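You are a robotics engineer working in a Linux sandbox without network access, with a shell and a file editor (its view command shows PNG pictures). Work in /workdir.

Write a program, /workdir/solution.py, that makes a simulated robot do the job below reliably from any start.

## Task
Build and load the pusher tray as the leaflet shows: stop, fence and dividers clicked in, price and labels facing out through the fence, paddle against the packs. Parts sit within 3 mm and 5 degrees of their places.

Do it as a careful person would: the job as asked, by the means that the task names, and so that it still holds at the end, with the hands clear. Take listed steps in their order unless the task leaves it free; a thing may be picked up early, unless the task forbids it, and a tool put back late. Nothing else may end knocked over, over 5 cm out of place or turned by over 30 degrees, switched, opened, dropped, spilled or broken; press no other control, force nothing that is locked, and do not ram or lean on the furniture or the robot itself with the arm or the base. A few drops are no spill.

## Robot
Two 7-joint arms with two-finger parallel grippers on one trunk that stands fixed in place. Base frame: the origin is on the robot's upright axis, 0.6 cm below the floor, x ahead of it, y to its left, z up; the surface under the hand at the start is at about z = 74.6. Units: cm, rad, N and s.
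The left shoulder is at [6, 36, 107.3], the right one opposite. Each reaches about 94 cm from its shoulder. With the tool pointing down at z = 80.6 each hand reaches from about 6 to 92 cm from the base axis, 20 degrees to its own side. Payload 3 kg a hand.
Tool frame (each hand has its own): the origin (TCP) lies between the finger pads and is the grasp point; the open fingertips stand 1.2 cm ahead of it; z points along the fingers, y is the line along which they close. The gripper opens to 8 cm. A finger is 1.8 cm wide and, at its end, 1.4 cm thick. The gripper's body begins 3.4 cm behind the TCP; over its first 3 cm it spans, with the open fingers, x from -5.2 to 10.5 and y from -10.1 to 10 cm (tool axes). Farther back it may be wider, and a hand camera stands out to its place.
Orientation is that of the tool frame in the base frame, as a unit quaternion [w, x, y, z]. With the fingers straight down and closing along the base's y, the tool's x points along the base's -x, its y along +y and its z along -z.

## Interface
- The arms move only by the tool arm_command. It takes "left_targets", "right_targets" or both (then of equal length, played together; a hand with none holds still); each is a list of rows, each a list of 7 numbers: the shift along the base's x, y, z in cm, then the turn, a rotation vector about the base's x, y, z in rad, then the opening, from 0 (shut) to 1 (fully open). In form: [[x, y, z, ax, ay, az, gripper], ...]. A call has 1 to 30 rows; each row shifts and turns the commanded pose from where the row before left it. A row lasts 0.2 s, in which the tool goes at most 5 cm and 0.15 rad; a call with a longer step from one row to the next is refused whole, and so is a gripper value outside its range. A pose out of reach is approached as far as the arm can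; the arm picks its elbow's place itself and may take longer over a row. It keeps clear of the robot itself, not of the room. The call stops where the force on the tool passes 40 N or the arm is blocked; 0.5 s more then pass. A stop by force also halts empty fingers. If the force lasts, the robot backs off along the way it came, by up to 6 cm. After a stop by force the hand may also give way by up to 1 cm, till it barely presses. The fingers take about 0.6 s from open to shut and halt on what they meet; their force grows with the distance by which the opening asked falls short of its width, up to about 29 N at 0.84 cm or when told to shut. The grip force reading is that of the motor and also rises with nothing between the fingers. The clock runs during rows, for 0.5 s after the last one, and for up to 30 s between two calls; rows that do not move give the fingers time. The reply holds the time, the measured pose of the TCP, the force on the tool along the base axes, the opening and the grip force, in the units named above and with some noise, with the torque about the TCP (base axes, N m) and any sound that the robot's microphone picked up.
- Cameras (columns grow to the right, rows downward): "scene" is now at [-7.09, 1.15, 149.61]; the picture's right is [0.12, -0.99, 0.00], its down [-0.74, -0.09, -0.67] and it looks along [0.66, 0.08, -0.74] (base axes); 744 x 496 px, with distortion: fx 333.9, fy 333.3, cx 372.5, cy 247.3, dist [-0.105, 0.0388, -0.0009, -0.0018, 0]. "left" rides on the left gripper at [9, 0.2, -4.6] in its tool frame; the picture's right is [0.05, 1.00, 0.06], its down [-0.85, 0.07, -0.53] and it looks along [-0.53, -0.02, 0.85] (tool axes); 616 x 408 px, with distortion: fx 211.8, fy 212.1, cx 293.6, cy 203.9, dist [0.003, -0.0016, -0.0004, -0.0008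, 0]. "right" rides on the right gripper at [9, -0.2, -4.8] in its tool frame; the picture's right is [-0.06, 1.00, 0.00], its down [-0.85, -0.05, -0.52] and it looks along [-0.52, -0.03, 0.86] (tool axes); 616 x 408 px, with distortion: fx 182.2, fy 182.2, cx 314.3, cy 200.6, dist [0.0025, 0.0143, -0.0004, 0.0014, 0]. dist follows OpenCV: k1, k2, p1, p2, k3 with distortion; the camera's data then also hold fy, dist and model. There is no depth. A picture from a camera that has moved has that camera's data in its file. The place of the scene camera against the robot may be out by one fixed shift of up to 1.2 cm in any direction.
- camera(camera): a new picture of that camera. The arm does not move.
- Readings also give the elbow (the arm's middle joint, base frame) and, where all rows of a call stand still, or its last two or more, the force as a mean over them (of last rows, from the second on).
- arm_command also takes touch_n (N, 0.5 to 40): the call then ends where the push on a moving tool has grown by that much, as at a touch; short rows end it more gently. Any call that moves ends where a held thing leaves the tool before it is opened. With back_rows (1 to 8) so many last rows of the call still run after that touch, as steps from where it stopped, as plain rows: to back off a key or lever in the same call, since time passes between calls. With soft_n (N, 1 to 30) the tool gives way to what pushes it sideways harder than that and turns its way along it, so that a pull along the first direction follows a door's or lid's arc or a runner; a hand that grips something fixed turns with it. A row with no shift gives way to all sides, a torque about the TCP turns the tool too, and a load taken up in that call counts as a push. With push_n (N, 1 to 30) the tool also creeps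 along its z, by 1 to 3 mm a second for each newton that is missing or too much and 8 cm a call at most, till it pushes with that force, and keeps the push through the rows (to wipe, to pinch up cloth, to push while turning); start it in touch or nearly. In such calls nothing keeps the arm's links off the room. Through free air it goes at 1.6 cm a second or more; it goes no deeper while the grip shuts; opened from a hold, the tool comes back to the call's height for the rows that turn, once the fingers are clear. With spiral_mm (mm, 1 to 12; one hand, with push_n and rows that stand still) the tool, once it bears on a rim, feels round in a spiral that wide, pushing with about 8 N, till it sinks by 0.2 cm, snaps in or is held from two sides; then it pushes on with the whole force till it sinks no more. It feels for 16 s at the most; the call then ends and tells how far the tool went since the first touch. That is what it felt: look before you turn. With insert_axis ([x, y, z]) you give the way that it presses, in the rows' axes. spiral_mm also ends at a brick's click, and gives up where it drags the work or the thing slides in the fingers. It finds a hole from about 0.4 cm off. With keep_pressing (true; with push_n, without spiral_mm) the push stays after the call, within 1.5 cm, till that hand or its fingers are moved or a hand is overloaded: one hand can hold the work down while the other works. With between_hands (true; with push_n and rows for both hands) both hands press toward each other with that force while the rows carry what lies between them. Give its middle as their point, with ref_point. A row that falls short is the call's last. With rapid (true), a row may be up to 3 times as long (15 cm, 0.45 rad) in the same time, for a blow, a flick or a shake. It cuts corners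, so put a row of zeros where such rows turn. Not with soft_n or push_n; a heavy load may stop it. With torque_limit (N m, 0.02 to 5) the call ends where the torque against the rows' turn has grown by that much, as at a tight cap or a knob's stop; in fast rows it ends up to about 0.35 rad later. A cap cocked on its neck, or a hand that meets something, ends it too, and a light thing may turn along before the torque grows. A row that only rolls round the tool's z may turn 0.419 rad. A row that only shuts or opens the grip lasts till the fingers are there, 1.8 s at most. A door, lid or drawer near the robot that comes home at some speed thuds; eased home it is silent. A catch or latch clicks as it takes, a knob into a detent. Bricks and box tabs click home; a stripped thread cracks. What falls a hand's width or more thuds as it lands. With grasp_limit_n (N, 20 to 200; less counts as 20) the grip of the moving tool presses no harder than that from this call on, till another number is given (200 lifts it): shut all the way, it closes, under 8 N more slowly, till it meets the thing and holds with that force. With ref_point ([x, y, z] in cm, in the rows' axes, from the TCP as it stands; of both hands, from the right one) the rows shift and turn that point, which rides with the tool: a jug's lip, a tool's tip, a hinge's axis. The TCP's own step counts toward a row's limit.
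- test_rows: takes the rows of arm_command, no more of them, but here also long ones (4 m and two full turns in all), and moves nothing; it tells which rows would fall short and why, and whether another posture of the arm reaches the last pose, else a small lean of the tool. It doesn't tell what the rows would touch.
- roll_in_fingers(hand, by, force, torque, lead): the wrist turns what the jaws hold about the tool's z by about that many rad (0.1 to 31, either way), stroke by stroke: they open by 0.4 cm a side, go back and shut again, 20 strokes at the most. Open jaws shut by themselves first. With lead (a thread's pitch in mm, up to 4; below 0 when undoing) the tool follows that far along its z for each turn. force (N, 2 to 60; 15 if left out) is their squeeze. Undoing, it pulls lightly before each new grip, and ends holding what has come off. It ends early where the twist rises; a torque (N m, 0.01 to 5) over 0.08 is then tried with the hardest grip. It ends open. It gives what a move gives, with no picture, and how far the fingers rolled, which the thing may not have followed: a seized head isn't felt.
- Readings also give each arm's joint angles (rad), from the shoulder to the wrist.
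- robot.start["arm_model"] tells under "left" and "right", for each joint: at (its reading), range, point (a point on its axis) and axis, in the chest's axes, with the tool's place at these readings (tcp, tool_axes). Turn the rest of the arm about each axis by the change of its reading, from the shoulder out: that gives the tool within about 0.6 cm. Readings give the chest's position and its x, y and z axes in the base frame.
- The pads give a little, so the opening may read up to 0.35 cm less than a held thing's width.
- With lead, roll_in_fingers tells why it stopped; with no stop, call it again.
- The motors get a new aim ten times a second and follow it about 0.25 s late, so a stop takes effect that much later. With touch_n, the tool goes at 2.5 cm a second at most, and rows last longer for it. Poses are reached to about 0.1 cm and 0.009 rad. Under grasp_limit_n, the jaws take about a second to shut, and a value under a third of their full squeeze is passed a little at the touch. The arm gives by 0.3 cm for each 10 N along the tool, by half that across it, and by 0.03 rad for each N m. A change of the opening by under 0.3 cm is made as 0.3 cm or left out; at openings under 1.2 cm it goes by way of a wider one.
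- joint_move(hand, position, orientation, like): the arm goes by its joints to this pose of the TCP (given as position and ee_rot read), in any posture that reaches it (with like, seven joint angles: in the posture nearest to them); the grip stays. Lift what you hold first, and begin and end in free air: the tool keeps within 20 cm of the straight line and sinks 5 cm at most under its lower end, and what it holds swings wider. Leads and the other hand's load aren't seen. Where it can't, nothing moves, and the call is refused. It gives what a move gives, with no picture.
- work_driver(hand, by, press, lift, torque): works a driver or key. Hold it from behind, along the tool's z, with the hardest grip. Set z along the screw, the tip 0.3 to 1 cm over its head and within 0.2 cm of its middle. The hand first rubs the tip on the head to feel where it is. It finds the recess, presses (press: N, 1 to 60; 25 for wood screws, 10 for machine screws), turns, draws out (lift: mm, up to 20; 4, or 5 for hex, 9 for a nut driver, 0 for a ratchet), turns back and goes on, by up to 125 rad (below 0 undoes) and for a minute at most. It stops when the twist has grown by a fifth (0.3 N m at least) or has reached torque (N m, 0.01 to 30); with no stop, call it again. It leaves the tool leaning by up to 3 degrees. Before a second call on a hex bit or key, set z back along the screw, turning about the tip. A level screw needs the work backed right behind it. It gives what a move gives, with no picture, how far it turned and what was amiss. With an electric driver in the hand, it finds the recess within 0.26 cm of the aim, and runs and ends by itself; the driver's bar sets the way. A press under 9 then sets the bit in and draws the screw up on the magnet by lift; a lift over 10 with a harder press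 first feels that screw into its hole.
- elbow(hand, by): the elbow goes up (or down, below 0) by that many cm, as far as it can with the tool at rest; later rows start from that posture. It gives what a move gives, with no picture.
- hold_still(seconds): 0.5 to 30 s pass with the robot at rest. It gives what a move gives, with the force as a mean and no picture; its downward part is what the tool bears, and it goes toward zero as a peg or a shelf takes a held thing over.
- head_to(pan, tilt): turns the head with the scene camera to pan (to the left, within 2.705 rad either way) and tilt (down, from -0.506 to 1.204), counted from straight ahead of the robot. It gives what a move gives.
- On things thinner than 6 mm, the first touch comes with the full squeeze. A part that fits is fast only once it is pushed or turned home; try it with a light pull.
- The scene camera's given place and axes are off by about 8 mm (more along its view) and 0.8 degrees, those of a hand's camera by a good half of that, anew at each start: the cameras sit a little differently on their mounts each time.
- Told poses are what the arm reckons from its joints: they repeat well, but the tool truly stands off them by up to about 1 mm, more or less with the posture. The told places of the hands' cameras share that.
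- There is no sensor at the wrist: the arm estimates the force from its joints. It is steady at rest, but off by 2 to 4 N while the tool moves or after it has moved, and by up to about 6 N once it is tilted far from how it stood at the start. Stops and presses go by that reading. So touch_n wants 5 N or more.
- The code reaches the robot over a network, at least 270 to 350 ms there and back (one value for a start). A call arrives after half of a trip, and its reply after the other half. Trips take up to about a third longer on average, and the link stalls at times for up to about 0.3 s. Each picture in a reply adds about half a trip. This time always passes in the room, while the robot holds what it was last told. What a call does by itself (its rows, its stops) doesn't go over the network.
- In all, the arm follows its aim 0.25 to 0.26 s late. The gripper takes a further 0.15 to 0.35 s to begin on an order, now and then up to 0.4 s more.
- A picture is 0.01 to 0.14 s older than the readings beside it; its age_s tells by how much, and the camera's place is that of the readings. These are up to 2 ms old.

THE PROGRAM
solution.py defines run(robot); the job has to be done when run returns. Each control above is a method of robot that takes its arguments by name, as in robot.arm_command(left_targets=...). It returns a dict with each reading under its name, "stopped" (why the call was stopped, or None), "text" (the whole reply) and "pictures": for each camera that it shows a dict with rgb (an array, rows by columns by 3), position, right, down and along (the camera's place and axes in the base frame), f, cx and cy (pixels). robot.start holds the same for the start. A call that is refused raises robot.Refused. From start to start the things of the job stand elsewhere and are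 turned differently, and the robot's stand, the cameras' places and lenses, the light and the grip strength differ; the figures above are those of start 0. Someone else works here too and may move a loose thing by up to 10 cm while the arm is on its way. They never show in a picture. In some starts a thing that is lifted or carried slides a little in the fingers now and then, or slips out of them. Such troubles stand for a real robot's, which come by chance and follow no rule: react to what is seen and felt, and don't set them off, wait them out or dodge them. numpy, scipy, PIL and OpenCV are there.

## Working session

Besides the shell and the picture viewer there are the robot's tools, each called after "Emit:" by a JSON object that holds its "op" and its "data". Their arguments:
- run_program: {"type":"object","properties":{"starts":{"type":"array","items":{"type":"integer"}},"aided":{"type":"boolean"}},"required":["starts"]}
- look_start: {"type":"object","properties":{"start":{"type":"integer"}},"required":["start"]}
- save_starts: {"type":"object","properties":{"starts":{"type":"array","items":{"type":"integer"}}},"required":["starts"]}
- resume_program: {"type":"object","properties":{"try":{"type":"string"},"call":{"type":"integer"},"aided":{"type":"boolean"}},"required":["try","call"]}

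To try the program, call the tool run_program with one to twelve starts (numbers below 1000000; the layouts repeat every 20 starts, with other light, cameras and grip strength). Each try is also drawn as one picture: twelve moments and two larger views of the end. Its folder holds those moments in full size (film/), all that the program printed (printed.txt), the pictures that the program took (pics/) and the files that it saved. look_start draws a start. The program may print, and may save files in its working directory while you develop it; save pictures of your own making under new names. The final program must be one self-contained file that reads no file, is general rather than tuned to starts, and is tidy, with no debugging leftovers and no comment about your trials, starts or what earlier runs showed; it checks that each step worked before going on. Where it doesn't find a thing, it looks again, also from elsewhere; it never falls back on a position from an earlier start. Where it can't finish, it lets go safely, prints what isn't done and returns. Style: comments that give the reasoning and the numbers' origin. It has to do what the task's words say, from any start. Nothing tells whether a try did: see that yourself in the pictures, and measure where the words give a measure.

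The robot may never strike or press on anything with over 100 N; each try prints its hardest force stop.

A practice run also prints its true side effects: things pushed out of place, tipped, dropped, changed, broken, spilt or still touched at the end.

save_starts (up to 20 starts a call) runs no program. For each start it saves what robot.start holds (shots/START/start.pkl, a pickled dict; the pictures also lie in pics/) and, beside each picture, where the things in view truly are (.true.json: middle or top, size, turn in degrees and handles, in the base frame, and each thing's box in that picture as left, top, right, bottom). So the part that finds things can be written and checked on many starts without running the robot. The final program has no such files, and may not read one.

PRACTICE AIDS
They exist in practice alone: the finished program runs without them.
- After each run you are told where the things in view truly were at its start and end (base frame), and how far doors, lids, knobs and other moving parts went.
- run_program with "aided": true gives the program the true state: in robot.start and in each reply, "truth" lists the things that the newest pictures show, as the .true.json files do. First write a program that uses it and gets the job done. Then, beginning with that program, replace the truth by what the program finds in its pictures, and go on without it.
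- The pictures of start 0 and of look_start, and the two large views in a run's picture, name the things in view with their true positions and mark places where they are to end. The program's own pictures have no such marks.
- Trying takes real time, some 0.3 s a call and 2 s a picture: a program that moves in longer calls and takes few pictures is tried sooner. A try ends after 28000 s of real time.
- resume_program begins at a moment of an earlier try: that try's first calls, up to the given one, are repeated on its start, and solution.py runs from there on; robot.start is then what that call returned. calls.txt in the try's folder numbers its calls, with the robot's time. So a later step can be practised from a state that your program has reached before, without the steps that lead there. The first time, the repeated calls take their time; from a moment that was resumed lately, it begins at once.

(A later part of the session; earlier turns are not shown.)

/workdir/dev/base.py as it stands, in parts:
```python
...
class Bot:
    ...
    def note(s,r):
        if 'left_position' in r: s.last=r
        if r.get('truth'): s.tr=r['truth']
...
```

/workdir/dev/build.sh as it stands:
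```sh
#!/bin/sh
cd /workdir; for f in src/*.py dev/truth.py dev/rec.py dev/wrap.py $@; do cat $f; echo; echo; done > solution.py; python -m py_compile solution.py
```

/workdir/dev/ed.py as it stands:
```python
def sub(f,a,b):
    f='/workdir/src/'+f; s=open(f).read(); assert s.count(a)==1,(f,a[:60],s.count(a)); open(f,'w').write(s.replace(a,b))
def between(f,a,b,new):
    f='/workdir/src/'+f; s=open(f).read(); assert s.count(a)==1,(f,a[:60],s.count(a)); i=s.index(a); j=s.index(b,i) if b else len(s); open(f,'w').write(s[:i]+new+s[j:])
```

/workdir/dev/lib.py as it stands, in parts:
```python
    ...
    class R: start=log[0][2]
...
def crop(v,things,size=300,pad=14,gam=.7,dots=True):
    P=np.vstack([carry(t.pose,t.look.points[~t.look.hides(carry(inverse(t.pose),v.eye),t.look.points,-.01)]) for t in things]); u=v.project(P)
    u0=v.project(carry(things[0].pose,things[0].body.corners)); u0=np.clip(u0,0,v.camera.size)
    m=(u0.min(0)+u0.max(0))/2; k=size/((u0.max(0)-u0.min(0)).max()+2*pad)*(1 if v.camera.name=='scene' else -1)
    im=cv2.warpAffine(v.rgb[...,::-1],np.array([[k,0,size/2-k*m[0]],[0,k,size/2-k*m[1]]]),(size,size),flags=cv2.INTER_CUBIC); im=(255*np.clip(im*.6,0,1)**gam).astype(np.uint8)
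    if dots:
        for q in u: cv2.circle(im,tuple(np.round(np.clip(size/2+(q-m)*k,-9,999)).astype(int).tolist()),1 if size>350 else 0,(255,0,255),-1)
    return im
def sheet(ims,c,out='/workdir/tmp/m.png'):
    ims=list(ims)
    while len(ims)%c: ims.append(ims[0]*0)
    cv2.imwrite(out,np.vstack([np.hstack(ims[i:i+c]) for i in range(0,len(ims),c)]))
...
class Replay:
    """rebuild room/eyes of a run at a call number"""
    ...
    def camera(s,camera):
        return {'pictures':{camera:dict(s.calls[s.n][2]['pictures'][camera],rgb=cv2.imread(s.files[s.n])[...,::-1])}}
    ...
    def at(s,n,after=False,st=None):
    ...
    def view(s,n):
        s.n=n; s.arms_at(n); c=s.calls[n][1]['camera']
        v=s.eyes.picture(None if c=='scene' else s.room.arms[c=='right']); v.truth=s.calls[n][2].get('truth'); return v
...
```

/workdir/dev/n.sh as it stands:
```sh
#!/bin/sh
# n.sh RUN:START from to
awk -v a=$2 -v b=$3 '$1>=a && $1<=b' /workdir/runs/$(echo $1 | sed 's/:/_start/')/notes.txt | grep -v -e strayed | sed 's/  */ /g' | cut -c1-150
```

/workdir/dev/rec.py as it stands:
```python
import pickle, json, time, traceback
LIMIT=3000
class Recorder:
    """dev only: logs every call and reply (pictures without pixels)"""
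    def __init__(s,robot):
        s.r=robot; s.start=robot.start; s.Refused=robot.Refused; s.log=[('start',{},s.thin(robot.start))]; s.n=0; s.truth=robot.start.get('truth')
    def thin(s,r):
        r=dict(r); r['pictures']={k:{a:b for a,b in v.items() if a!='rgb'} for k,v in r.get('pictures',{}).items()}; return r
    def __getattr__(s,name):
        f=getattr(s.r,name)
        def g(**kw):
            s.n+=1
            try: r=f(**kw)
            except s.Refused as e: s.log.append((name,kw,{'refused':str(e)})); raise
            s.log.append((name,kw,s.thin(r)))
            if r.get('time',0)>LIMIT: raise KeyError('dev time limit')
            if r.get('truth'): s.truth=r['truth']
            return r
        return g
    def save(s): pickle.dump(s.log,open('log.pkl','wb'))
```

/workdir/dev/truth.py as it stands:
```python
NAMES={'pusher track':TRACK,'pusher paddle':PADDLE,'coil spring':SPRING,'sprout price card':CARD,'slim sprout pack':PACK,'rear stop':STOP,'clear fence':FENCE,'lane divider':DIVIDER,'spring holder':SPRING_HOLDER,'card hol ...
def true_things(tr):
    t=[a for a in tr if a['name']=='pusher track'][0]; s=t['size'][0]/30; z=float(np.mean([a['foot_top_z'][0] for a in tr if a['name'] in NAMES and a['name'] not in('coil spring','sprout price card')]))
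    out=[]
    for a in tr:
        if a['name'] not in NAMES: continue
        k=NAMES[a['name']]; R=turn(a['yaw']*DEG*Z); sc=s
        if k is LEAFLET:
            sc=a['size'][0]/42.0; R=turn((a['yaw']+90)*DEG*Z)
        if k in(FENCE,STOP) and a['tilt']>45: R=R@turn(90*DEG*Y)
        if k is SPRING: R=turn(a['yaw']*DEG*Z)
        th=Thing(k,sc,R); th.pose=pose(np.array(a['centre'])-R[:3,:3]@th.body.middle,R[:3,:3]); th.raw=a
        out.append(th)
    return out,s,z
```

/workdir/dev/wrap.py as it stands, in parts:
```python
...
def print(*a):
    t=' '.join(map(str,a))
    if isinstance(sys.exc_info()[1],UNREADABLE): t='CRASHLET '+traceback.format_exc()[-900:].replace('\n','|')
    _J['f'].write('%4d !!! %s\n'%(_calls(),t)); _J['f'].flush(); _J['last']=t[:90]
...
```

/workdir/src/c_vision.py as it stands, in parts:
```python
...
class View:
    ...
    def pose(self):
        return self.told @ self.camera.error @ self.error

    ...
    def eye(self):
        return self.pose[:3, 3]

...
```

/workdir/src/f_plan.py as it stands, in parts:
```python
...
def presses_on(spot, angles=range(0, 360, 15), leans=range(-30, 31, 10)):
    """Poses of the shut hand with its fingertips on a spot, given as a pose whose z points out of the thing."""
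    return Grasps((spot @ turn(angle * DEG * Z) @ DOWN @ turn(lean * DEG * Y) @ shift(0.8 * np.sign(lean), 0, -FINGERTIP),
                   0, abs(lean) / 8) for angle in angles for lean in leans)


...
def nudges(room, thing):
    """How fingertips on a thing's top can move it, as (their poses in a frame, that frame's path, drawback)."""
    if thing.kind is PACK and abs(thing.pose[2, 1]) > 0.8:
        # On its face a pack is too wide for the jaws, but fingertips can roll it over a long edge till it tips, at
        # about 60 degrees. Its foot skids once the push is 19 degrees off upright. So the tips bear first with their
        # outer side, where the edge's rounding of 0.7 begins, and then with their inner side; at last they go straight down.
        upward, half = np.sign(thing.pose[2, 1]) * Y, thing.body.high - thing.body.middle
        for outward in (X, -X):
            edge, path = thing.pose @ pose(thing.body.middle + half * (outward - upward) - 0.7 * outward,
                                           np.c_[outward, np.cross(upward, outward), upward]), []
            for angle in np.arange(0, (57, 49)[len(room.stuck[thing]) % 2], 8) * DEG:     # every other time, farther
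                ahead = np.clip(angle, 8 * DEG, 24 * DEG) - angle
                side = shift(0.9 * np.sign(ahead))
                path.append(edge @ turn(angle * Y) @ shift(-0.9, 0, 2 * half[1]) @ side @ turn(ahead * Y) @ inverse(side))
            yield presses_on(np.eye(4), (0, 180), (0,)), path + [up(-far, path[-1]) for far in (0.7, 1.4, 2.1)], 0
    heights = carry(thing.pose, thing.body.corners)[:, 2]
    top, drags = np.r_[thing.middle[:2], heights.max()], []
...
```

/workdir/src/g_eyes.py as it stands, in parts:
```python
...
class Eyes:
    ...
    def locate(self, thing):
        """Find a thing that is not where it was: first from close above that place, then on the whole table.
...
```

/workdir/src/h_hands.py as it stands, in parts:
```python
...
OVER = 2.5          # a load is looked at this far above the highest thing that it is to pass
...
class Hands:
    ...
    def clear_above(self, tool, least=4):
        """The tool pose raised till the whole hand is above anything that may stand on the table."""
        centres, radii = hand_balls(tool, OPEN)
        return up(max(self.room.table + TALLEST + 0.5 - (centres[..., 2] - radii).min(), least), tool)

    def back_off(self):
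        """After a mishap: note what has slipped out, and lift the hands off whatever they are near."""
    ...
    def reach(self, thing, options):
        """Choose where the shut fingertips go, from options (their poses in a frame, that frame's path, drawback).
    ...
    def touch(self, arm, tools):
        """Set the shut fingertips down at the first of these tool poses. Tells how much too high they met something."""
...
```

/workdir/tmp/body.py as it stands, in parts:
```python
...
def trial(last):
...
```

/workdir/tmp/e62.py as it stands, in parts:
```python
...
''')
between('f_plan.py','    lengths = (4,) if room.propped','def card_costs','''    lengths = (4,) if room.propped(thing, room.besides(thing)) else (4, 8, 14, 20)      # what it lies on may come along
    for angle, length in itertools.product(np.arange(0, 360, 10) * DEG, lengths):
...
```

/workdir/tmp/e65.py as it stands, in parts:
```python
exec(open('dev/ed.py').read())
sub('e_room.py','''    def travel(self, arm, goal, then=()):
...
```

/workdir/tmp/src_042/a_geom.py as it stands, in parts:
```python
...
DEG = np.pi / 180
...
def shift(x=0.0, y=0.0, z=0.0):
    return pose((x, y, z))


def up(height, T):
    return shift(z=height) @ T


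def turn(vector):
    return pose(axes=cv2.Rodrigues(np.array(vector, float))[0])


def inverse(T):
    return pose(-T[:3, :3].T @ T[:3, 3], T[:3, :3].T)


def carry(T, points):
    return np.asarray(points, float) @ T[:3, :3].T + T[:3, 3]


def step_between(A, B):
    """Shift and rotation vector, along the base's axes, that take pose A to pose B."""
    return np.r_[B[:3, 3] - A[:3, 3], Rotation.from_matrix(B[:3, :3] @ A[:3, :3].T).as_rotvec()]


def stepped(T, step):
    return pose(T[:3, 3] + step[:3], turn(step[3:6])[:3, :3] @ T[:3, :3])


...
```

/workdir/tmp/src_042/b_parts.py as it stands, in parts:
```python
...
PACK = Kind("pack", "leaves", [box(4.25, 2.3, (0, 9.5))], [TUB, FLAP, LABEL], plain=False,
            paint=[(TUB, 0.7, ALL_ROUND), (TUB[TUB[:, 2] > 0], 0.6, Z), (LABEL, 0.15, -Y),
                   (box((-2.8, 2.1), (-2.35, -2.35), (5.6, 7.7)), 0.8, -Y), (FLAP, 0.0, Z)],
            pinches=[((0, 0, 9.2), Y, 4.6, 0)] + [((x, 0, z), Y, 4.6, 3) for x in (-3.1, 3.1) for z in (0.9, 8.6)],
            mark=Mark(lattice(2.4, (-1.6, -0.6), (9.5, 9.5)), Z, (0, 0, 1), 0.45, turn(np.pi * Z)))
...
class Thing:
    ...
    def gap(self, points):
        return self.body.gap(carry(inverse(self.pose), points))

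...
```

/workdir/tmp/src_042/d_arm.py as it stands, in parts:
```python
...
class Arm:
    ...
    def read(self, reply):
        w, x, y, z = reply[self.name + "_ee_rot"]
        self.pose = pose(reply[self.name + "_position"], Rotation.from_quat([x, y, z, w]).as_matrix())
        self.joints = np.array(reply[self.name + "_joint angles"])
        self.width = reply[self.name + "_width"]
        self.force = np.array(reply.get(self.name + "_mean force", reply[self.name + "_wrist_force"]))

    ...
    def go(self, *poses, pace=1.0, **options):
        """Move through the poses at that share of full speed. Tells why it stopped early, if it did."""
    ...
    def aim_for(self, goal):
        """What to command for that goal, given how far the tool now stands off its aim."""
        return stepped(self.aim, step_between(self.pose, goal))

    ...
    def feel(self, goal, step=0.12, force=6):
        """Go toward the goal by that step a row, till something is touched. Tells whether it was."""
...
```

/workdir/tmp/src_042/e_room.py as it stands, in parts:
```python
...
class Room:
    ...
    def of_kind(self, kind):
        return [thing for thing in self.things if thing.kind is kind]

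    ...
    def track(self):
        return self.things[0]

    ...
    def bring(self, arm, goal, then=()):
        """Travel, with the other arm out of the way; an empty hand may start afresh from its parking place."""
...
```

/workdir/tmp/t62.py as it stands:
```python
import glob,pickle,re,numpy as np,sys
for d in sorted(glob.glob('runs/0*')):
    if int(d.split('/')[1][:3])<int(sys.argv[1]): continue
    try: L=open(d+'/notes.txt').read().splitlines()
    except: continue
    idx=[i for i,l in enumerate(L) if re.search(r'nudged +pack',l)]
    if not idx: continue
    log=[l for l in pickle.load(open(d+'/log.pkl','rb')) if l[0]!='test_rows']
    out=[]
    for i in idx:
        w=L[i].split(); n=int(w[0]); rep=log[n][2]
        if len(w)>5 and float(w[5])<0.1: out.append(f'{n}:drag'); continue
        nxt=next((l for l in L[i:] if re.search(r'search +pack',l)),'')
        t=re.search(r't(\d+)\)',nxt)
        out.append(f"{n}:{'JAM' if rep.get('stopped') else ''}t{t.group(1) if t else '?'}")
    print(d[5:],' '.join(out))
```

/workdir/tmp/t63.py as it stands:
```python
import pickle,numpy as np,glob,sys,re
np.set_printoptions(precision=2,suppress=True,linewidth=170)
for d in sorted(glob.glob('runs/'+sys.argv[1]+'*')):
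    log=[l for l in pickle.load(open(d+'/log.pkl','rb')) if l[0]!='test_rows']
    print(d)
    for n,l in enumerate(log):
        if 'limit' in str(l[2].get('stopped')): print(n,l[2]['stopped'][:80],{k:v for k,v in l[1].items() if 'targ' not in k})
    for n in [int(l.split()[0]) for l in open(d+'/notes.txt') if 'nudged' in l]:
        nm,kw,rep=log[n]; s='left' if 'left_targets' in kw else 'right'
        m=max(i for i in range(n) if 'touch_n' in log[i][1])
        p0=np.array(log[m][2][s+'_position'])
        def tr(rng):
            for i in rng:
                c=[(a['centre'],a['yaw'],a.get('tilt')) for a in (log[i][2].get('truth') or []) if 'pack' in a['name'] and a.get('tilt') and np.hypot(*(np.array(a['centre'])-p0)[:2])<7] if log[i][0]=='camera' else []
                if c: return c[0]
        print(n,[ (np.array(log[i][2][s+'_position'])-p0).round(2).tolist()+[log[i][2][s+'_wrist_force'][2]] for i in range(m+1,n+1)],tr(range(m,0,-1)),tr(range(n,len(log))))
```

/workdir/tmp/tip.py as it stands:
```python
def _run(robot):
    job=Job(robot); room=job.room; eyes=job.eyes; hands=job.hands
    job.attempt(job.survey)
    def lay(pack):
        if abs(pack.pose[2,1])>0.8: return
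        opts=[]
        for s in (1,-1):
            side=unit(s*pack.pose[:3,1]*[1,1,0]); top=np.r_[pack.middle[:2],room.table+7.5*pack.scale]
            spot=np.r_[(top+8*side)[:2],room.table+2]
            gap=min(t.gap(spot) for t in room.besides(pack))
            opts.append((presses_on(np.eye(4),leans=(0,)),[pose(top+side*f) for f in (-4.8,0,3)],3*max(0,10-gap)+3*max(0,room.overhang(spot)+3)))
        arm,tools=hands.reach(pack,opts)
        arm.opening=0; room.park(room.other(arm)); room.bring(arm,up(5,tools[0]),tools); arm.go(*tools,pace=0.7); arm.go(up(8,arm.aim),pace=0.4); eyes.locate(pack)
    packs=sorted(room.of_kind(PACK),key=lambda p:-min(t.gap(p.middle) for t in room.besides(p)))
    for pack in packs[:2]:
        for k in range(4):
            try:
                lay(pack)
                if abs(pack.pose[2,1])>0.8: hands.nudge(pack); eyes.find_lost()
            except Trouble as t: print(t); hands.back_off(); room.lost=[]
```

```bash
cd /workdir && sh dev/n.sh 042:246 488 560 | grep -v weigh | cut -c1-120; cat > tmp/t66.py <<'EOF'
exec(open('dev/lib.py').read())
r=Replay('042:246'); R=r.at(512); p=min(R.of_kind(PACK),key=lambda p:R.track.gap(p.middle))
print(inverse(R.track.pose)@p.pose, carry(inverse(R.track.pose),p.middle),R.track.scale)
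ns=[n for n in range(492,536) if r.calls[n][0]=='camera']
sheet([crop(r.view(n),[p],300,30) for n in ns[:8]],4)
EOF
OMP_NUM_THREADS=1 python tmp/t66.py
```

```text
 490 !!! INJECT pack [54.2 12.2 90.6]
 493 !!! Trouble: injected drop
 509 1041 search pack sup 0.72 mer 0.75 err(-0.02 -0.07 -0.01|91 t90) 
 509 1041 confirm track sup 0.87 moved 0.05 0.1 err(-0.03 -0.01 -0.03|0 t0) 0.87 0.00
 509 1041 reach pack 1.85
 514 1086 touch 0.04 -0.03 0.03
 515 1092 nudged pack 5.36 0.28 0.40 0.40 -2.50
 517 !!! Trouble: there is no way to take the pack to its place as it lies
 527 1117 search pack sup 0.67 mer 0.75 err(0.07 0.03 -0.07|92 t90) 
 527 1117 confirm track sup 0.92 moved 0.01 0.0 err(-0.04 -0.00 -0.03|0 t0) 0.91 0.00
 527 1117 reach pack 2.00
 532 1162 touch 0.04 -0.02 0.17
 533 1168 nudged pack 5.39 0.28 -0.40 -0.20 -2.00
 535 !!! Trouble: there is no way to take the pack to its place as it lies
 545 1185 search pack sup 0.65 mer 0.74 err(0.04 -0.05 -0.08|92 t90) 
 545 1185 confirm track sup 0.91 moved 0.01 0.0 err(-0.03 0.01 -0.03|0 t0) 0.91 0.00
 545 1185 reach pack 1.99
 550 1231 touch -0.00 -0.04 0.17
 551 1237 nudged pack 5.39 0.28 0.80 -1.00 -0.90
 553 !!! Trouble: there is no way to take the pack to its place as it lies
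[[ 0.05 -0.02  1.   -8.8 ]
 [-1.   -0.01  0.05 -0.53]
 [ 0.01 -1.   -0.02  4.67]
 [ 0.    0.    0.    1.  ]] [-3.74 -0.28  4.56] 1.0675283371395659
```

View /workdir/tmp/m.png

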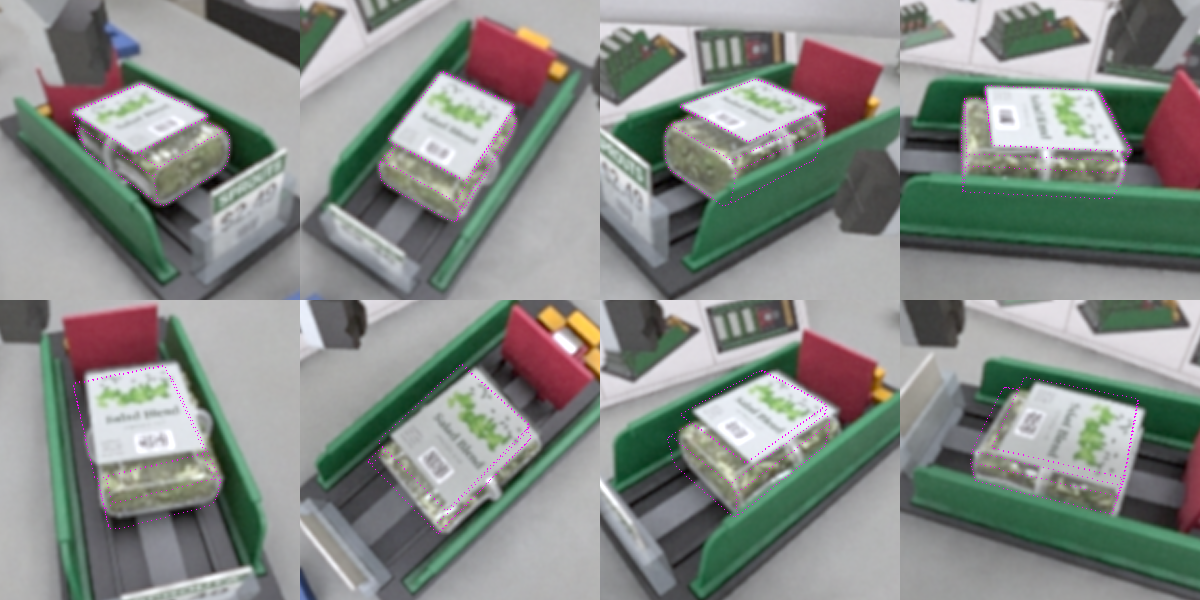

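```bash
cd /workdir && sed -n '/def clashes/,/def resting_places/p' src/e_room.py; sed -n '/def movable_for/,/^$/p' src/e_room.py; cat > tmp/e.py <<'EOF'
exec(open('dev/ed.py').read())
sub('f_plan.py','''        for outward in (X, -X):
            edge, path = thing.pose @ pose(thing.body.middle + half * (outward - upward) - 0.7 * outward,''','''        for outward, rounding in ((-Z, 0.0),):
            edge, path = thing.pose @ pose(thing.body.middle + half * (outward - upward) - rounding * outward,''')
EOF
cp src/f_plan.py tmp/f_plan_keep.py; python tmp/e.py; sh dev/build.sh tmp/tip.py; cp tmp/f_plan_keep.py src/f_plan.py
```

```text
    def clashes(self, thing, others):
        """Whether the thing would lie partly inside the table or another thing."""
        points = carry(thing.pose, thing.look.points)
        return points[:, 2].min() < self.table - 0.5 or any(
            (other.look.gap(carry(inverse(other.pose), points)) < -0.35).any() for other in others)

    def propped(self, thing, others):
        """Whether one of the others is near enough to hold the thing off the table."""
        return min(other.gap(carry(thing.pose, thing.body.points)).min() for other in others) < 0.5

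    def overhang(self, spots):
        """How far spots lie outside the footing. The table's edges are not known, but it lies under that."""
        sides = ConvexHull(self.footing[:, :2]).equations
        return (spots[..., :2] @ sides[:, :2].T + sides[:, 2]).max(axis=-1)

    def gaps_at(self, thing, places):
        """The gaps that the thing would leave to the others at these places."""
        points = thing.body.points[::5]
        return self.gaps_to(self.besides(thing), np.array([carry(T, points) for T in places]), 0)

    def resting_places(self, thing):
    def movable_for(self, thing):
        """The packs that may be set aside to get at that thing."""
        return [] if self.holder(thing) or thing.kind is PACK else [pack for pack in self.of_kind(PACK) if not pack.base]
```

Emit:
{"op": "run_program", "data": {"starts": [245,8,212], "aided": true}}

```text
start 245: the program ran to its end; ended at 740 s after 229 calls; force stops 1, the hardest at 40 N; side effects: none; picture: runs/049_start245/film.png
truly, at the start (base frame, cm): pusher track middle [66.4, -9.7, 74.3], turned -75.0 degrees; pusher paddle middle [69.6, -30.8, 76.9], turned -145.0 degrees; coil spring middle [62.9, -35.7, 75.3], turned 103.0 degrees; sprout price card middle [55.4, 25.0, 76.4], turned 28.0 degrees; slim sprout pack middle [57.1, 14.2, 78.1], turned 128.0 degrees; slim sprout pack middle [49.9, -35.4, 78.1], turned 121.0 degrees; slim sprout pack middle [55.8, 35.0, 78.1], turned -124.0 degrees; rear stop middle [81.0, -44.0, 74.1], turned 157.0 degrees; clear fence middle [42.1, 16.5, 73.9], turned -79.0 degrees; lane divider middle [45.7, -10.5, 76.0], turned -86.0 degrees; lane divider middle [54.0, -4.1, 76.0], turned -80.0 degrees; card holder middle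 [55.4, 24.9, 74.1], turned 28.0 degrees; spring holder middle [62.9, -35.7, 74.1], turned -80.0 degrees
truly, at the end (base frame, cm): pusher track middle [66.4, -9.7, 74.3], turned -75.0 degrees; pusher paddle middle [69.6, -30.8, 76.9], turned -145.0 degrees; coil spring middle [63.5, -35.9, 75.3], turned 97.0 degrees; sprout price card middle [55.4, 25.0, 76.4], turned 28.0 degrees; slim sprout pack middle [67.6, 16.2, 75.6], turned 129.0 degrees; slim sprout pack middle [55.3, -28.6, 75.6], turned 91.0 degrees; slim sprout pack middle [55.8, 35.0, 78.1], turned -124.0 degrees; rear stop middle [81.0, -44.0, 74.1], turned 157.0 degrees; clear fence middle [42.1, 16.5, 73.9], turned -79.0 degrees; lane divider middle [45.7, -10.5, 76.0], turned -86.0 degrees; lane divider middle [54.0, -4.1, 76.0], turned -80.0 degrees; card holder middle [55.4, 24.9, 74.1], turned 28.0 degrees; leaflet middle [89.0, -8.2, 85.7], turned -75.0 degrees
None

start 8: the program ran to its end; ended at 704 s after 226 calls; force stops 1, the hardest at 48 N; side effects: none; picture: runs/049_start8/film.png
truly, at the start (base frame, cm): pusher track middle [51.4, 3.5, 74.0], turned -93.0 degrees; pusher paddle middle [60.3, -15.4, 76.4], turned -35.0 degrees; coil spring middle [50.5, -25.3, 74.9], turned 88.0 degrees; sprout price card middle [39.4, -25.3, 75.9], turned -120.0 degrees; slim sprout pack middle [74.4, 28.4, 77.5], turned 124.0 degrees; slim sprout pack middle [53.6, 25.0, 77.5], turned 88.0 degrees; slim sprout pack middle [60.0, 40.9, 77.5], turned 44.0 degrees; rear stop middle [38.9, 28.1, 73.8], turned 40.0 degrees; clear fence middle [58.1, -42.2, 73.6], turned 41.0 degrees; lane divider middle [34.5, 5.6, 75.6], turned -101.0 degrees; lane divider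 middle [39.8, 1.1, 75.6], turned -83.0 degrees; spring holder middle [50.5, -25.3, 73.8], turned -92.0 degrees; card holder middle [39.2, -25.2, 73.8], turned -120.0 degrees; leaflet middle [82.3, -3.4, 86.7], turned -98.0 degrees
truly, at the end (base frame, cm): pusher track middle [51.4, 3.5, 74.0], turned -93.0 degrees; pusher paddle middle [60.3, -15.4, 76.4], turned -35.0 degrees; coil spring middle [50.5, -25.3, 74.9], turned 88.0 degrees; sprout price card middle [39.4, -25.3, 75.9], turned -120.0 degrees; slim sprout pack middle [82.2, 26.5, 75.2], turned 128.0 degrees; slim sprout pack middle [53.6, 25.0, 77.5], turned 88.0 degrees; slim sprout pack middle [63.8, 34.8, 75.2], turned 44.0 degrees; rear stop middle [38.9, 28.1, 73.8], turned 40.0 degrees; clear fence middle [58.1, -42.2, 73.6], turned 41.0 degrees; lane divider middle [34.5, 5.6, 75.6], turned -101.0 degrees; lane divider middle [39.8, 1.1, 75.6], turned -83.0 degrees; leaflet middle [82.3, -3.4, 86.7], turned -98.0 degrees
None

start 212: the program ran to its end; ended at 735 s after 229 calls; force stops 1, the hardest at 40 N; side effects: none; picture: runs/049_start212/film.png
truly, at the start (base frame, cm): pusher track middle [54.5, -18.4, 75.7], turned -91.0 degrees; pusher paddle middle [59.2, -43.0, 78.3], turned -164.0 degrees; coil spring middle [47.5, -44.7, 76.7], turned 80.0 degrees; sprout price card middle [83.2, 9.3, 77.8], turned 171.0 degrees; slim sprout pack middle [59.7, 3.1, 79.4], turned 95.0 degrees; slim sprout pack middle [39.6, -33.7, 79.4], turned 82.0 degrees; slim sprout pack middle [59.4, 16.1, 79.4], turned 125.0 degrees; rear stop middle [41.6, 11.1, 75.5], turned -160.0 degrees; clear fence middle [54.6, -55.8, 75.3], turned -158.0 degrees; lane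 divider middle [36.3, -11.7, 77.4], turned -87.0 degrees; lane divider middle [40.1, -9.5, 77.4], turned -84.0 degrees; spring holder middle [47.5, -44.7, 75.5], turned -100.0 degrees; card holder middle [83.2, 9.2, 75.5], turned 171.0 degrees; leaflet middle [80.3, -23.8, 88.9], turned -101.0 degrees
truly, at the end (base frame, cm): pusher track middle [54.5, -18.4, 75.7], turned -91.0 degrees; pusher paddle middle [63.3, -44.2, 78.3], turned -159.0 degrees; coil spring middle [47.5, -47.1, 76.7], turned 78.0 degrees; sprout price card middle [83.2, 9.3, 77.8], turned 171.0 degrees; slim sprout pack middle [59.7, 3.1, 79.4], turned 95.0 degrees; slim sprout pack middle [56.4, -39.1, 77.0], turned 77.0 degrees; slim sprout pack middle [57.2, 18.5, 77.0], turned 121.0 degrees; rear stop middle [41.1, 11.0, 75.5], turned -165.0 degrees; clear fence middle [54.6, -55.8, 75.3], turned -158.0 degrees; lane divider middle [36.3, -11.7, 77.4], turned -87.0 degrees; lane divider middle [40.1, -9.5, 77.4], turned -84.0 degrees; card holder middle [83.2, 9.2, 75.5], turned 171.0 degrees; spring holder middle [47.5, -47.0, 75.5], turned -102.0 degrees
None
```

```bash
cd /workdir && python tmp/t62.py 49;  python tmp/t63.py 049 | cut -c1-150; grep -h touch runs/049*/notes.txt | awk '{printf "%s ", $NF}'
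```

```text
049_start212 68:drag 84:drag 102:drag 119:drag 157:drag 174:drag 191:t90 208:t90
049_start245 68:t76 85:drag 103:JAMt90 123:t90 155:t90 172:drag 190:drag 208:drag
049_start8 68:t90 85:drag 102:t90 119:t90 150:drag 167:drag 185:JAMt90 204:drag
runs/049_start212
84 stopped in row 8 (right hand): the force on the tool passed its limit at 40 N (t {}
68 [[3.78, 1.48, 0.08, 13.8]] ([46.8, -35.2, 77.7], 73.0, 90) ([50.3, -34.8, 77.9], 73.0, 91)
84 [[3.34, -0.69, -0.05, 2.4]] ([50.3, -34.8, 77.9], 73.0, 91) ([53.3, -35.9, 77.7], 77.0, 90)
102 [[-2.03, -3.46, -0.31, 1.4]] ([53.3, -35.9, 77.7], 77.0, 90) ([52.4, -37.7, 77.3], 78.0, 90)
119 [[3.83, -1.29, 0.0, 11.1]] ([52.4, -37.7, 77.3], 78.0, 90) ([56.4, -39.1, 77.0], 77.0, 90)
157 [[2.57, 2.91, -0.01, 5.8]] ([49.2, 9.5, 77.0], 122.0, 90) ([51.7, 12.4, 77.0], 122.0, 90)
174 [[5.24, 6.07, -0.05, 5.4]] ([51.7, 12.4, 77.0], 122.0, 90) None
191 [[3.59, 2.16, -3.15, -1.8]] ([56.9, 18.5, 77.0], 122.0, 90) ([57.1, 18.5, 77.0], 122.0, 90)
208 [[4.04, 2.51, -3.51, 0.6]] ([57.1, 18.5, 77.0], 122.0, 90) ([57.2, 18.5, 77.0], 121.0, 90)
runs/049_start245
103 stopped in row 2 (left hand): the force on the tool passed its limit at 40 N (th {}
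68 [[-3.63, -1.44, -3.66, 17.7]] ([54.7, -30.2, 76.2], 115.0, 79) ([55.7, -28.7, 76.3], 100.0, 76)
85 [[-3.86, -0.77, -0.33, 0.2]] ([55.7, -28.7, 76.3], 100.0, 76) ([55.3, -28.6, 75.6], 92.0, 90)
103 [[-0.01, 0.0, 0.03, 0.2]] ([55.3, -28.6, 75.6], 92.0, 90) ([55.4, -28.7, 75.6], 92.0, 90)
123 [[-4.88, -0.06, -3.58, -0.2]] ([55.4, -28.7, 75.6], 92.0, 90) ([55.3, -28.6, 75.6], 91.0, 90)
155 [[-3.36, -2.61, -3.28, 1.9]] ([67.4, 22.3, 75.6], 128.0, 90) ([67.6, 16.2, 75.6], 129.0, 90)
172 [[6.17, -5.05, -0.01, 4.8]] ([72.1, 26.3, 75.6], 129.0, 90) ([67.5, 30.2, 75.6], 129.0, 90)
190 [[-10.6, 9.01, -0.04, 5.8]] ([78.3, 21.1, 75.6], 129.0, 90) None
208 [[0.11, -13.93, 0.0, 5.6]] ([67.5, 30.2, 75.6], 129.0, 90) None
runs/049_start8
185 stopped in row 22 (left hand): the force on the tool passed its limit at 48 N (t {}
68 [[-2.91, 2.83, -3.1, -0.1]] ([67.2, 33.2, 75.2], 44.0, 90) ([67.3, 33.1, 75.2], 44.0, 90)
85 [[-3.27, 1.92, -0.02, 5.8]] ([67.3, 33.1, 75.2], 44.0, 90) ([63.8, 35.1, 75.2], 44.0, 90)
102 [[-2.92, 2.9, -3.11, 0.4]] ([63.8, 35.1, 75.2], 44.0, 90) ([63.8, 35.0, 75.2], 43.0, 90)
119 [[-3.14, 3.33, -3.53, 0.2]] ([63.8, 35.0, 75.2], 43.0, 90) ([63.8, 34.8, 75.2], 44.0, 90)
150 [[10.68, 8.99, 0.01, 5.4]] ([64.4, 20.1, 75.2], 127.0, 90) None
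167 [[-2.99, -2.53, -0.03, 6.8]] ([75.1, 29.1, 75.2], 127.0, 90) ([72.1, 26.5, 75.2], 127.0, 90)
185 [[3.5, 2.4, -0.56, 3.0]] ([72.1, 26.5, 75.2], 127.0, 90) ([74.4, 27.9, 75.2], 128.0, 90)
204 [[7.85, -1.36, 0.01, 5.5]] ([74.4, 27.9, 75.2], 128.0, 90) None
-0.67 -0.62 -0.55 -0.58 0.10 0.10 -0.37 -0.35 -0.27 -0.65 -0.33 -0.32 -0.73 0.11 0.10 0.08 -0.40 0.06 -0.33 -0.37 0.04 0.09 -0.40 0.07 
```

```bash
cd /workdir && sed -i 's/((-Z, 0.0),)/((-Z, 0.7),)/' tmp/e.py; python tmp/e.py; sed -i 's/for pack in packs\[:2\]/for pack in packs/; s/for k in range(4)/for k in range(2)/' tmp/tip.py; sh dev/build.sh tmp/tip.py; cp tmp/f_plan_keep.py src/f_plan.py
```

```text
(no output)
```

Emit:
{"op": "run_program", "data": {"starts": [8,217], "aided": true}}

```text
start 8: the program ran to its end; ended at 649 s after 206 calls; force stops 1, the hardest at 47 N; side effects: none; picture: runs/050_start8/film.png
truly, at the start (base frame, cm): pusher track middle [51.4, 3.5, 74.0], turned -93.0 degrees; pusher paddle middle [60.3, -15.4, 76.4], turned -35.0 degrees; coil spring middle [50.5, -25.3, 74.9], turned 88.0 degrees; sprout price card middle [39.4, -25.3, 75.9], turned -120.0 degrees; slim sprout pack middle [74.4, 28.4, 77.5], turned 124.0 degrees; slim sprout pack middle [53.6, 25.0, 77.5], turned 88.0 degrees; slim sprout pack middle [60.0, 40.9, 77.5], turned 44.0 degrees; rear stop middle [38.9, 28.1, 73.8], turned 40.0 degrees; clear fence middle [58.1, -42.2, 73.6], turned 41.0 degrees; lane divider middle [34.5, 5.6, 75.6], turned -101.0 degrees; lane divider middle [39.8, 1.1, 75.6], turned -83.0 degrees; spring holder middle [50.5, -25.3, 73.8], turned -92.0 degrees; card holder middle [39.2, -25.2, 73.8], turned -120.0 degrees; leaflet middle [82.3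, -3.4, 86.7], turned -98.0 degrees
truly, at the end (base frame, cm): pusher track middle [51.4, 3.5, 74.0], turned -93.0 degrees; pusher paddle middle [60.3, -15.4, 76.4], turned -35.0 degrees; coil spring middle [50.5, -25.3, 74.9], turned 88.0 degrees; sprout price card middle [39.4, -25.3, 75.9], turned -120.0 degrees; slim sprout pack middle [76.7, 26.6, 75.2], turned 130.0 degrees; slim sprout pack middle [61.1, 24.1, 75.2], turned 92.0 degrees; slim sprout pack middle [67.8, 33.6, 75.2], turned 50.0 degrees; rear stop middle [38.9, 28.1, 73.8], turned 40.0 degrees; clear fence middle [58.1, -42.2, 73.6], turned 41.0 degrees; lane divider middle [34.5, 5.6, 75.6], turned -101.0 degrees; lane divider middle [39.8, 1.1, 75.6], turned -83.0 degrees; leaflet middle [82.4, -3.5, 86.7], turned -99.0 degrees
None

start 217: the program ran to its end; ended at 742 s after 230 calls; force stops 0; side effects: none; picture: runs/050_start217/film.png
truly, at the start (base frame, cm): pusher track middle [73.2, -13.0, 75.1], turned 76.0 degrees; pusher paddle middle [86.7, 16.7, 77.6], turned -80.0 degrees; coil spring middle [59.2, -35.1, 76.0], turned 48.0 degrees; sprout price card middle [50.3, -30.5, 77.1], turned -79.0 degrees; slim sprout pack middle [65.9, -42.2, 78.7], turned -143.0 degrees; slim sprout pack middle [72.6, 12.3, 78.7], turned -96.0 degrees; slim sprout pack middle [78.2, 35.2, 78.7], turned 133.0 degrees; rear stop middle [53.5, -57.7, 74.9], turned -96.0 degrees; clear fence middle [61.5, 9.0, 74.7], turned -21.0 degrees; lane divider middle [52.7, -11.6, 76.7], turned -93.0 degrees; lane divider middle [59.2, -10.4, 76.7], turned -83.0 degrees; card holder middle [50.1, -30.5, 74.9], turned -79.0 degrees; spring holder middle [59.2, -35.1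, 74.9], turned -132.0 degrees
truly, at the end (base frame, cm): pusher track middle [73.2, -13.0, 75.1], turned 76.0 degrees; pusher paddle middle [88.4, 17.9, 77.6], turned -60.0 degrees; coil spring middle [59.2, -35.1, 76.0], turned 48.0 degrees; sprout price card middle [50.3, -30.5, 77.1], turned -79.0 degrees; slim sprout pack middle [73.5, -51.0, 76.3], turned -139.0 degrees; slim sprout pack middle [82.5, 11.9, 76.3], turned -99.0 degrees; slim sprout pack middle [68.3, 27.4, 76.3], turned 127.0 degrees; rear stop middle [53.5, -57.7, 74.9], turned -96.0 degrees; clear fence middle [61.5, 9.0, 74.7], turned -21.0 degrees; lane divider middle [52.7, -11.6, 76.7], turned -93.0 degrees; lane divider middle [59.2, -10.4, 76.7], turned -83.0 degrees; spring holder middle [59.2, -35.1, 74.9], turned -132.0 degrees; card holder middle [50.1, -30.5, 74.9], turned -79.0 degrees; leaflet middle [96.7, -19.0, 88.3], turned -104.0 degrees
None
```

```bash
cd /workdir && python tmp/t62.py 50;  python tmp/t63.py 050 | cut -c1-150
```

```text
050_start217 65:t90 93:t90 134:t90 161:t90 193:t90 210:t90
050_start8 66:t90 83:t90 114:t90 131:drag 165:JAMt90 185:t90
runs/050_start217
65 [[3.22, 2.5, -3.13, 0.2]] ([68.0, 27.3, 76.3], 127.0, 90) ([68.1, 27.4, 76.3], 128.0, 90)
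93 [[3.66, 2.84, -3.48, 2.1]] ([68.1, 27.4, 76.3], 128.0, 90) ([68.3, 27.4, 76.3], 127.0, 90)
134 [[-4.08, 0.69, -2.91, 2.0]] ([82.2, 11.8, 76.3], -99.0, 90) ([82.4, 11.8, 76.3], -99.0, 90)
161 [[-4.68, 0.75, -3.43, 1.4]] ([82.4, 11.8, 76.3], -99.0, 90) ([82.5, 11.9, 76.3], -99.0, 90)
193 [[-2.64, 3.12, -3.09, 0.9]] ([73.6, -51.1, 76.3], -139.0, 90) ([73.6, -51.1, 76.3], -140.0, 90)
210 [[-3.06, 3.56, -3.48, 1.2]] ([73.6, -51.1, 76.3], -140.0, 90) ([73.5, -51.0, 76.3], -139.0, 90)
runs/050_start8
165 stopped in row 22 (right hand): the force on the tool passed its limit at 47 N ( {}
66 [[-2.71, 2.94, -3.05, 0.1]] ([67.4, 33.2, 75.2], 42.0, 90) ([67.4, 33.3, 75.2], 42.0, 90)
83 [[-3.1, 3.4, -3.39, 1.2]] ([67.4, 33.3, 75.2], 42.0, 90) ([67.4, 33.3, 75.2], 42.0, 90)
114 [[3.01, 2.54, -3.11, 2.3]] ([64.6, 19.8, 75.2], 130.0, 90) ([64.6, 19.7, 75.2], 130.0, 90)
131 [[12.14, 6.9, -0.01, 5.0]] ([64.6, 19.7, 75.2], 130.0, 90) ([63.2, 24.1, 75.2], 90.0, 90)
165 [[-3.72, 0.25, -0.45, 1.3]] ([63.2, 24.1, 75.2], 90.0, 90) ([61.1, 24.2, 75.2], 92.0, 90)
185 [[-4.65, -0.13, -3.47, -0.5]] ([61.1, 24.2, 75.2], 92.0, 90) ([61.1, 24.1, 75.2], 92.0, 90)
```

```bash
cd /workdir && python - <<'EOF'
s=open('tmp/tip.py').read()
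s=s[:s.index("    for pack in packs")]+'''    def trial(thing,outward,tag):
        upward, half = np.sign(thing.pose[2, 1]) * Y, thing.body.high - thing.body.middle
        edge, path = thing.pose @ pose(thing.body.middle + half * (outward - upward) - 0.7 * outward, np.c_[outward, np.cross(upward, outward), upward]), []
        for angle in np.arange(0, 49, 8) * DEG:
            ahead = np.clip(angle, 8 * DEG, 24 * DEG) - angle
            side = shift(0.9 * np.sign(ahead))
            path.append(edge @ turn(angle * Y) @ shift(-0.9, 0, 2 * half[1]) @ side @ turn(ahead * Y) @ inverse(side))
        path+=[up(-far, path[-1]) for far in (0.35,0.7, 1.4, 2.1)]
        arm,tools=hands.reach(thing,[(presses_on(np.eye(4), (0, 180), (0,)),path,0)])
        hands.touch(arm,tools); p0=arm.pose; E=inverse(edge)
        for T in [up(-0.3, stepped(arm.aim, step_between(tools[0], T))) for T in tools]:
            st=arm.go(T,pace=.15); tr=robot.camera(camera=arm.name).get('truth') or []
            c=[a for a in tr if 'pack' in a['name'] and np.linalg.norm(np.array(a['centre'])-thing.middle)<7]
            tip=carry(E@arm.pose,np.array([0,0,1.2]))
            note('T'+tag,None,None,tip[0],tip[2],*(E[:3,:3]@arm.force)[[0,2]],*(carry(E,np.array(c[0]['centre']))[[0,2]] if c else (0,0)),c[0]['foot_top_z'][1]-room.table if c else 0,bool(st))
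            if st: break
        arm.go(arm.aim @ shift(z=-3), pace=0.2); arm.go(hands.clear_above(arm.aim), pace=0.5); eyes.locate(thing)
    for pack in packs:
        for o,tag in((-Z,'foot'),(X,'side'),(-X,'side')):
            try:
                if tag=='foot': lay(pack)
                if abs(pack.pose[2,1])>0.8: trial(pack,o,tag)
            except Trouble as t: print(t); hands.back_off(); room.lost=[]
'''
open('tmp/tip2.py','w').write(s)
EOF
sh dev/build.sh tmp/tip2.py
```

```text
(no output)
```

Emit:
{"op": "run_program", "data": {"starts": [217], "aided": true}}

```text
start 217: the program ran to its end; ended at 673 s after 296 calls; force stops 0; side effects: none; picture: runs/051_start217/film.png
truly, at the start (base frame, cm): pusher track middle [73.2, -13.0, 75.1], turned 76.0 degrees; pusher paddle middle [86.7, 16.7, 77.6], turned -80.0 degrees; coil spring middle [59.2, -35.1, 76.0], turned 48.0 degrees; sprout price card middle [50.3, -30.5, 77.1], turned -79.0 degrees; slim sprout pack middle [65.9, -42.2, 78.7], turned -143.0 degrees; slim sprout pack middle [72.6, 12.3, 78.7], turned -96.0 degrees; slim sprout pack middle [78.2, 35.2, 78.7], turned 133.0 degrees; rear stop middle [53.5, -57.7, 74.9], turned -96.0 degrees; clear fence middle [61.5, 9.0, 74.7], turned -21.0 degrees; lane divider middle [52.7, -11.6, 76.7], turned -93.0 degrees; lane divider middle [59.2, -10.4, 76.7], turned -83.0 degrees; card holder middle [50.1, -30.5, 74.9], turned -79.0 degrees; spring holder middle [59.2, -35.1, 74.9], turned -132.0 degrees
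truly, at the end (base frame, cm): pusher track middle [73.2, -13.0, 75.1], turned 76.0 degrees; pusher paddle middle [88.7, 17.1, 77.6], turned -46.0 degrees; coil spring middle [59.2, -35.1, 76.0], turned 48.0 degrees; sprout price card middle [50.3, -30.5, 77.1], turned -79.0 degrees; slim sprout pack middle [74.7, -50.3, 76.3], turned -144.0 degrees; slim sprout pack middle [82.4, 11.7, 76.3], turned -81.0 degrees; slim sprout pack middle [69.1, 25.7, 76.3], turned 125.0 degrees; rear stop middle [53.5, -57.7, 74.9], turned -96.0 degrees; clear fence middle [61.5, 9.0, 74.7], turned -21.0 degrees; lane divider middle [52.7, -11.6, 76.7], turned -93.0 degrees; lane divider middle [59.2, -10.4, 76.7], turned -83.0 degrees; spring holder middle [59.2, -35.1, 74.9], turned -132.0 degrees; card holder middle [50.1, -30.5, 74.9], turned -79.0 degrees; leaflet middle [96.7, -19.0, 88.3], turned -104.0 degrees
no hand can get at the pack
```

```bash
cd /workdir && grep -E " T(foot|side)|search +pack" runs/051*/notes.txt | awk '$1>55' | sed 's/  */ /g; s/sup.*err//' | cut -d' ' -f4-
```

```text
search pack (-0.04 -0.04 -0.11|90 t90) 
Tfoot -0.81 4.40 -0.35 5.80 -3.87 2.42 4.59 0.00
Tfoot -0.25 4.31 -0.86 3.40 -3.57 2.62 5.39 0.00
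Tfoot 0.27 4.05 -1.54 0.10 -3.65 2.52 5.19 0.00
Tfoot 1.01 3.97 -1.34 0.60 -3.73 2.42 4.69 0.00
Tfoot 1.65 3.81 -0.76 -0.50 -3.73 2.32 4.49 0.00
Tfoot 2.25 3.72 -1.14 0.20 -3.73 2.32 4.49 0.00
Tfoot 2.91 3.49 -0.98 -0.50 -3.73 2.32 4.49 0.00
Tfoot 2.89 3.12 -1.80 -0.10 -3.73 2.32 4.49 0.00
Tfoot 2.93 2.79 -2.50 -0.80 -3.73 2.32 4.49 0.00
Tfoot 2.93 2.12 -0.64 0.50 -3.73 2.32 4.49 0.00
Tfoot 2.95 1.37 0.55 1.29 -3.73 2.32 4.49 0.00
search pack (-0.77 0.00 -0.11|93 t90) 
search pack (-0.08 -0.08 -0.09|90 t90) 
Tside -0.96 4.69 -0.43 6.10 -3.35 2.30 4.49 0.00
Tside -0.45 4.67 -1.98 7.70 -3.07 2.70 5.39 0.00
Tside 0.26 4.71 -0.47 8.90 -2.63 3.20 6.39 0.00
Tside 0.90 4.63 -0.24 10.00 -2.13 3.60 7.29 0.00
Tside 1.56 4.59 0.19 11.30 -1.63 3.90 7.89 0.00
Tside 2.24 4.47 2.12 13.20 -1.13 4.09 8.59 0.00
Tside 2.88 3.70 0.89 1.40 -4.99 2.90 5.69 0.00
Tside 2.90 3.42 0.60 2.50 -5.13 2.30 4.49 0.00
Tside 2.94 3.02 0.78 3.50 -5.13 2.30 4.49 0.00
Tside 2.87 2.40 2.01 3.50 -5.13 2.30 4.49 0.00
Tside 2.87 1.60 0.69 3.20 -5.13 2.30 4.49 0.00
search pack (-0.11 -0.10 -0.12|90 t90) 
search pack (-0.01 0.03 -0.13|93 t90) 
Tfoot -0.97 4.33 -0.44 6.61 -4.03 2.34 4.59 0.00
Tfoot -0.38 4.21 -1.47 3.96 -3.72 2.63 5.39 0.00
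Tfoot 0.34 4.00 0.70 1.47 -3.94 2.34 4.59 0.00
Tfoot 0.93 3.90 -0.57 0.02 -3.94 2.34 4.49 0.00
Tfoot 1.54 3.80 -0.85 0.23 -3.94 2.34 4.49 0.00
Tfoot 2.23 3.60 -0.28 2.21 -3.94 2.34 4.49 0.00
Tfoot 2.81 3.36 1.48 1.73 -3.94 2.34 4.49 0.00
Tfoot 2.83 3.05 1.42 1.34 -3.94 2.34 4.49 0.00
Tfoot 2.79 2.67 1.78 1.42 -3.94 2.34 4.49 0.00
Tfoot 2.75 1.99 0.72 0.96 -3.94 2.34 4.49 0.00
Tfoot 2.70 1.32 0.72 0.86 -3.94 2.34 4.49 0.00
search pack (0.09 0.03 -0.09|90 t90) 
search pack (0.09 0.04 -0.10|90 t90) 
Tfoot -0.95 4.41 -1.29 5.20 -3.95 2.40 4.59 0.00
Tfoot -0.35 4.33 -0.11 1.70 -3.59 2.60 5.39 0.00
Tfoot 0.30 4.10 -0.52 -0.60 -3.67 2.50 4.99 0.00
Tfoot 0.98 4.00 -0.52 0.50 -3.67 2.40 4.79 0.00
Tfoot 1.63 3.84 -1.06 -1.30 -3.75 2.30 4.49 0.00
Tfoot 2.31 3.77 -0.51 -0.70 -3.75 2.30 4.49 0.00
Tfoot 2.87 3.40 -1.43 -0.60 -3.75 2.30 4.49 0.00
Tfoot 2.89 3.12 -0.11 -0.60 -3.75 2.30 4.49 0.00
Tfoot 2.90 2.80 -0.64 -0.40 -3.75 2.30 4.49 0.00
Tfoot 2.88 2.06 -0.62 1.40 -3.75 2.30 4.49 0.00
Tfoot 2.91 1.37 0.05 0.40 -3.75 2.30 4.49 0.00
search pack (0.09 0.04 -0.09|90 t90) 
Tside -0.91 4.73 -1.16 2.10 -3.27 2.30 4.49 0.00
Tside -0.40 4.68 -1.11 6.50 -2.99 2.70 5.39 0.00
Tside 0.32 4.70 -1.06 7.00 -2.57 3.19 6.49 0.00
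Tside 0.98 4.67 -1.35 8.00 -2.07 3.59 7.29 0.00
Tside 1.69 4.64 0.13 8.00 -1.57 3.89 7.99 0.00
Tside 2.36 4.34 -0.28 3.00 -3.62 3.60 7.39 0.00
Tside 2.91 3.73 -0.18 -0.60 -4.96 2.30 4.49 0.00
Tside 2.92 3.44 0.60 -0.00 -4.96 2.30 4.49 0.00
Tside 2.92 3.00 1.48 -0.60 -4.96 2.30 4.49 0.00
Tside 2.92 2.40 0.64 -0.40 -4.96 2.30 4.49 0.00
Tside 2.89 1.68 -1.03 -1.50 -4.96 2.30 4.49 0.00
search pack (0.09 -0.03 -0.09|90 t90) 
```

```bash
cd /workdir && python - <<'EOF'
s=open('tmp/tip2.py').read()
a=s.index("        for angle in np.arange(0, 49, 8)"); b=s.index("        for T in [up(-0.3")
s=s[:a]+'''        w=2.0; h=w/2+1.4
        for angle in np.arange(0, 81, 8) * DEG:
            ahead = np.clip(angle, 8 * DEG, 32 * DEG) - angle
            side = shift(h * np.sign(ahead))
            path.append(edge @ shift(.7*angle,0,.7) @ turn(angle * Y) @ shift(-h, 0, 2 * half[1]-.7) @ side @ turn(ahead * Y) @ inverse(side))
        g=presses_on(np.eye(4), (90, 270), (0,)); g.widths=g.widths+w
        arm,tools=hands.reach(thing,[(g,path,0)])
        arm.opening=w; room.bring(arm, up(OVER, tools[0]), tools)
        if not arm.feel(arm.aim_for(up(0.5, tools[0])), step=0.4): arm.feel(arm.aim_for(up(-0.8, tools[0])))
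        p0=arm.pose; E=inverse(edge)
'''+s[b:]
s=s.replace("((-Z,'foot'),(X,'side'),(-X,'side'))","((X,'side'),(-X,'side'))").replace("if tag=='foot': lay(pack)","if o[0]>0: lay(pack)")
open('tmp/tip3.py','w').write(s)
EOF
sh dev/build.sh tmp/tip3.py
```

```text
(no output)
```

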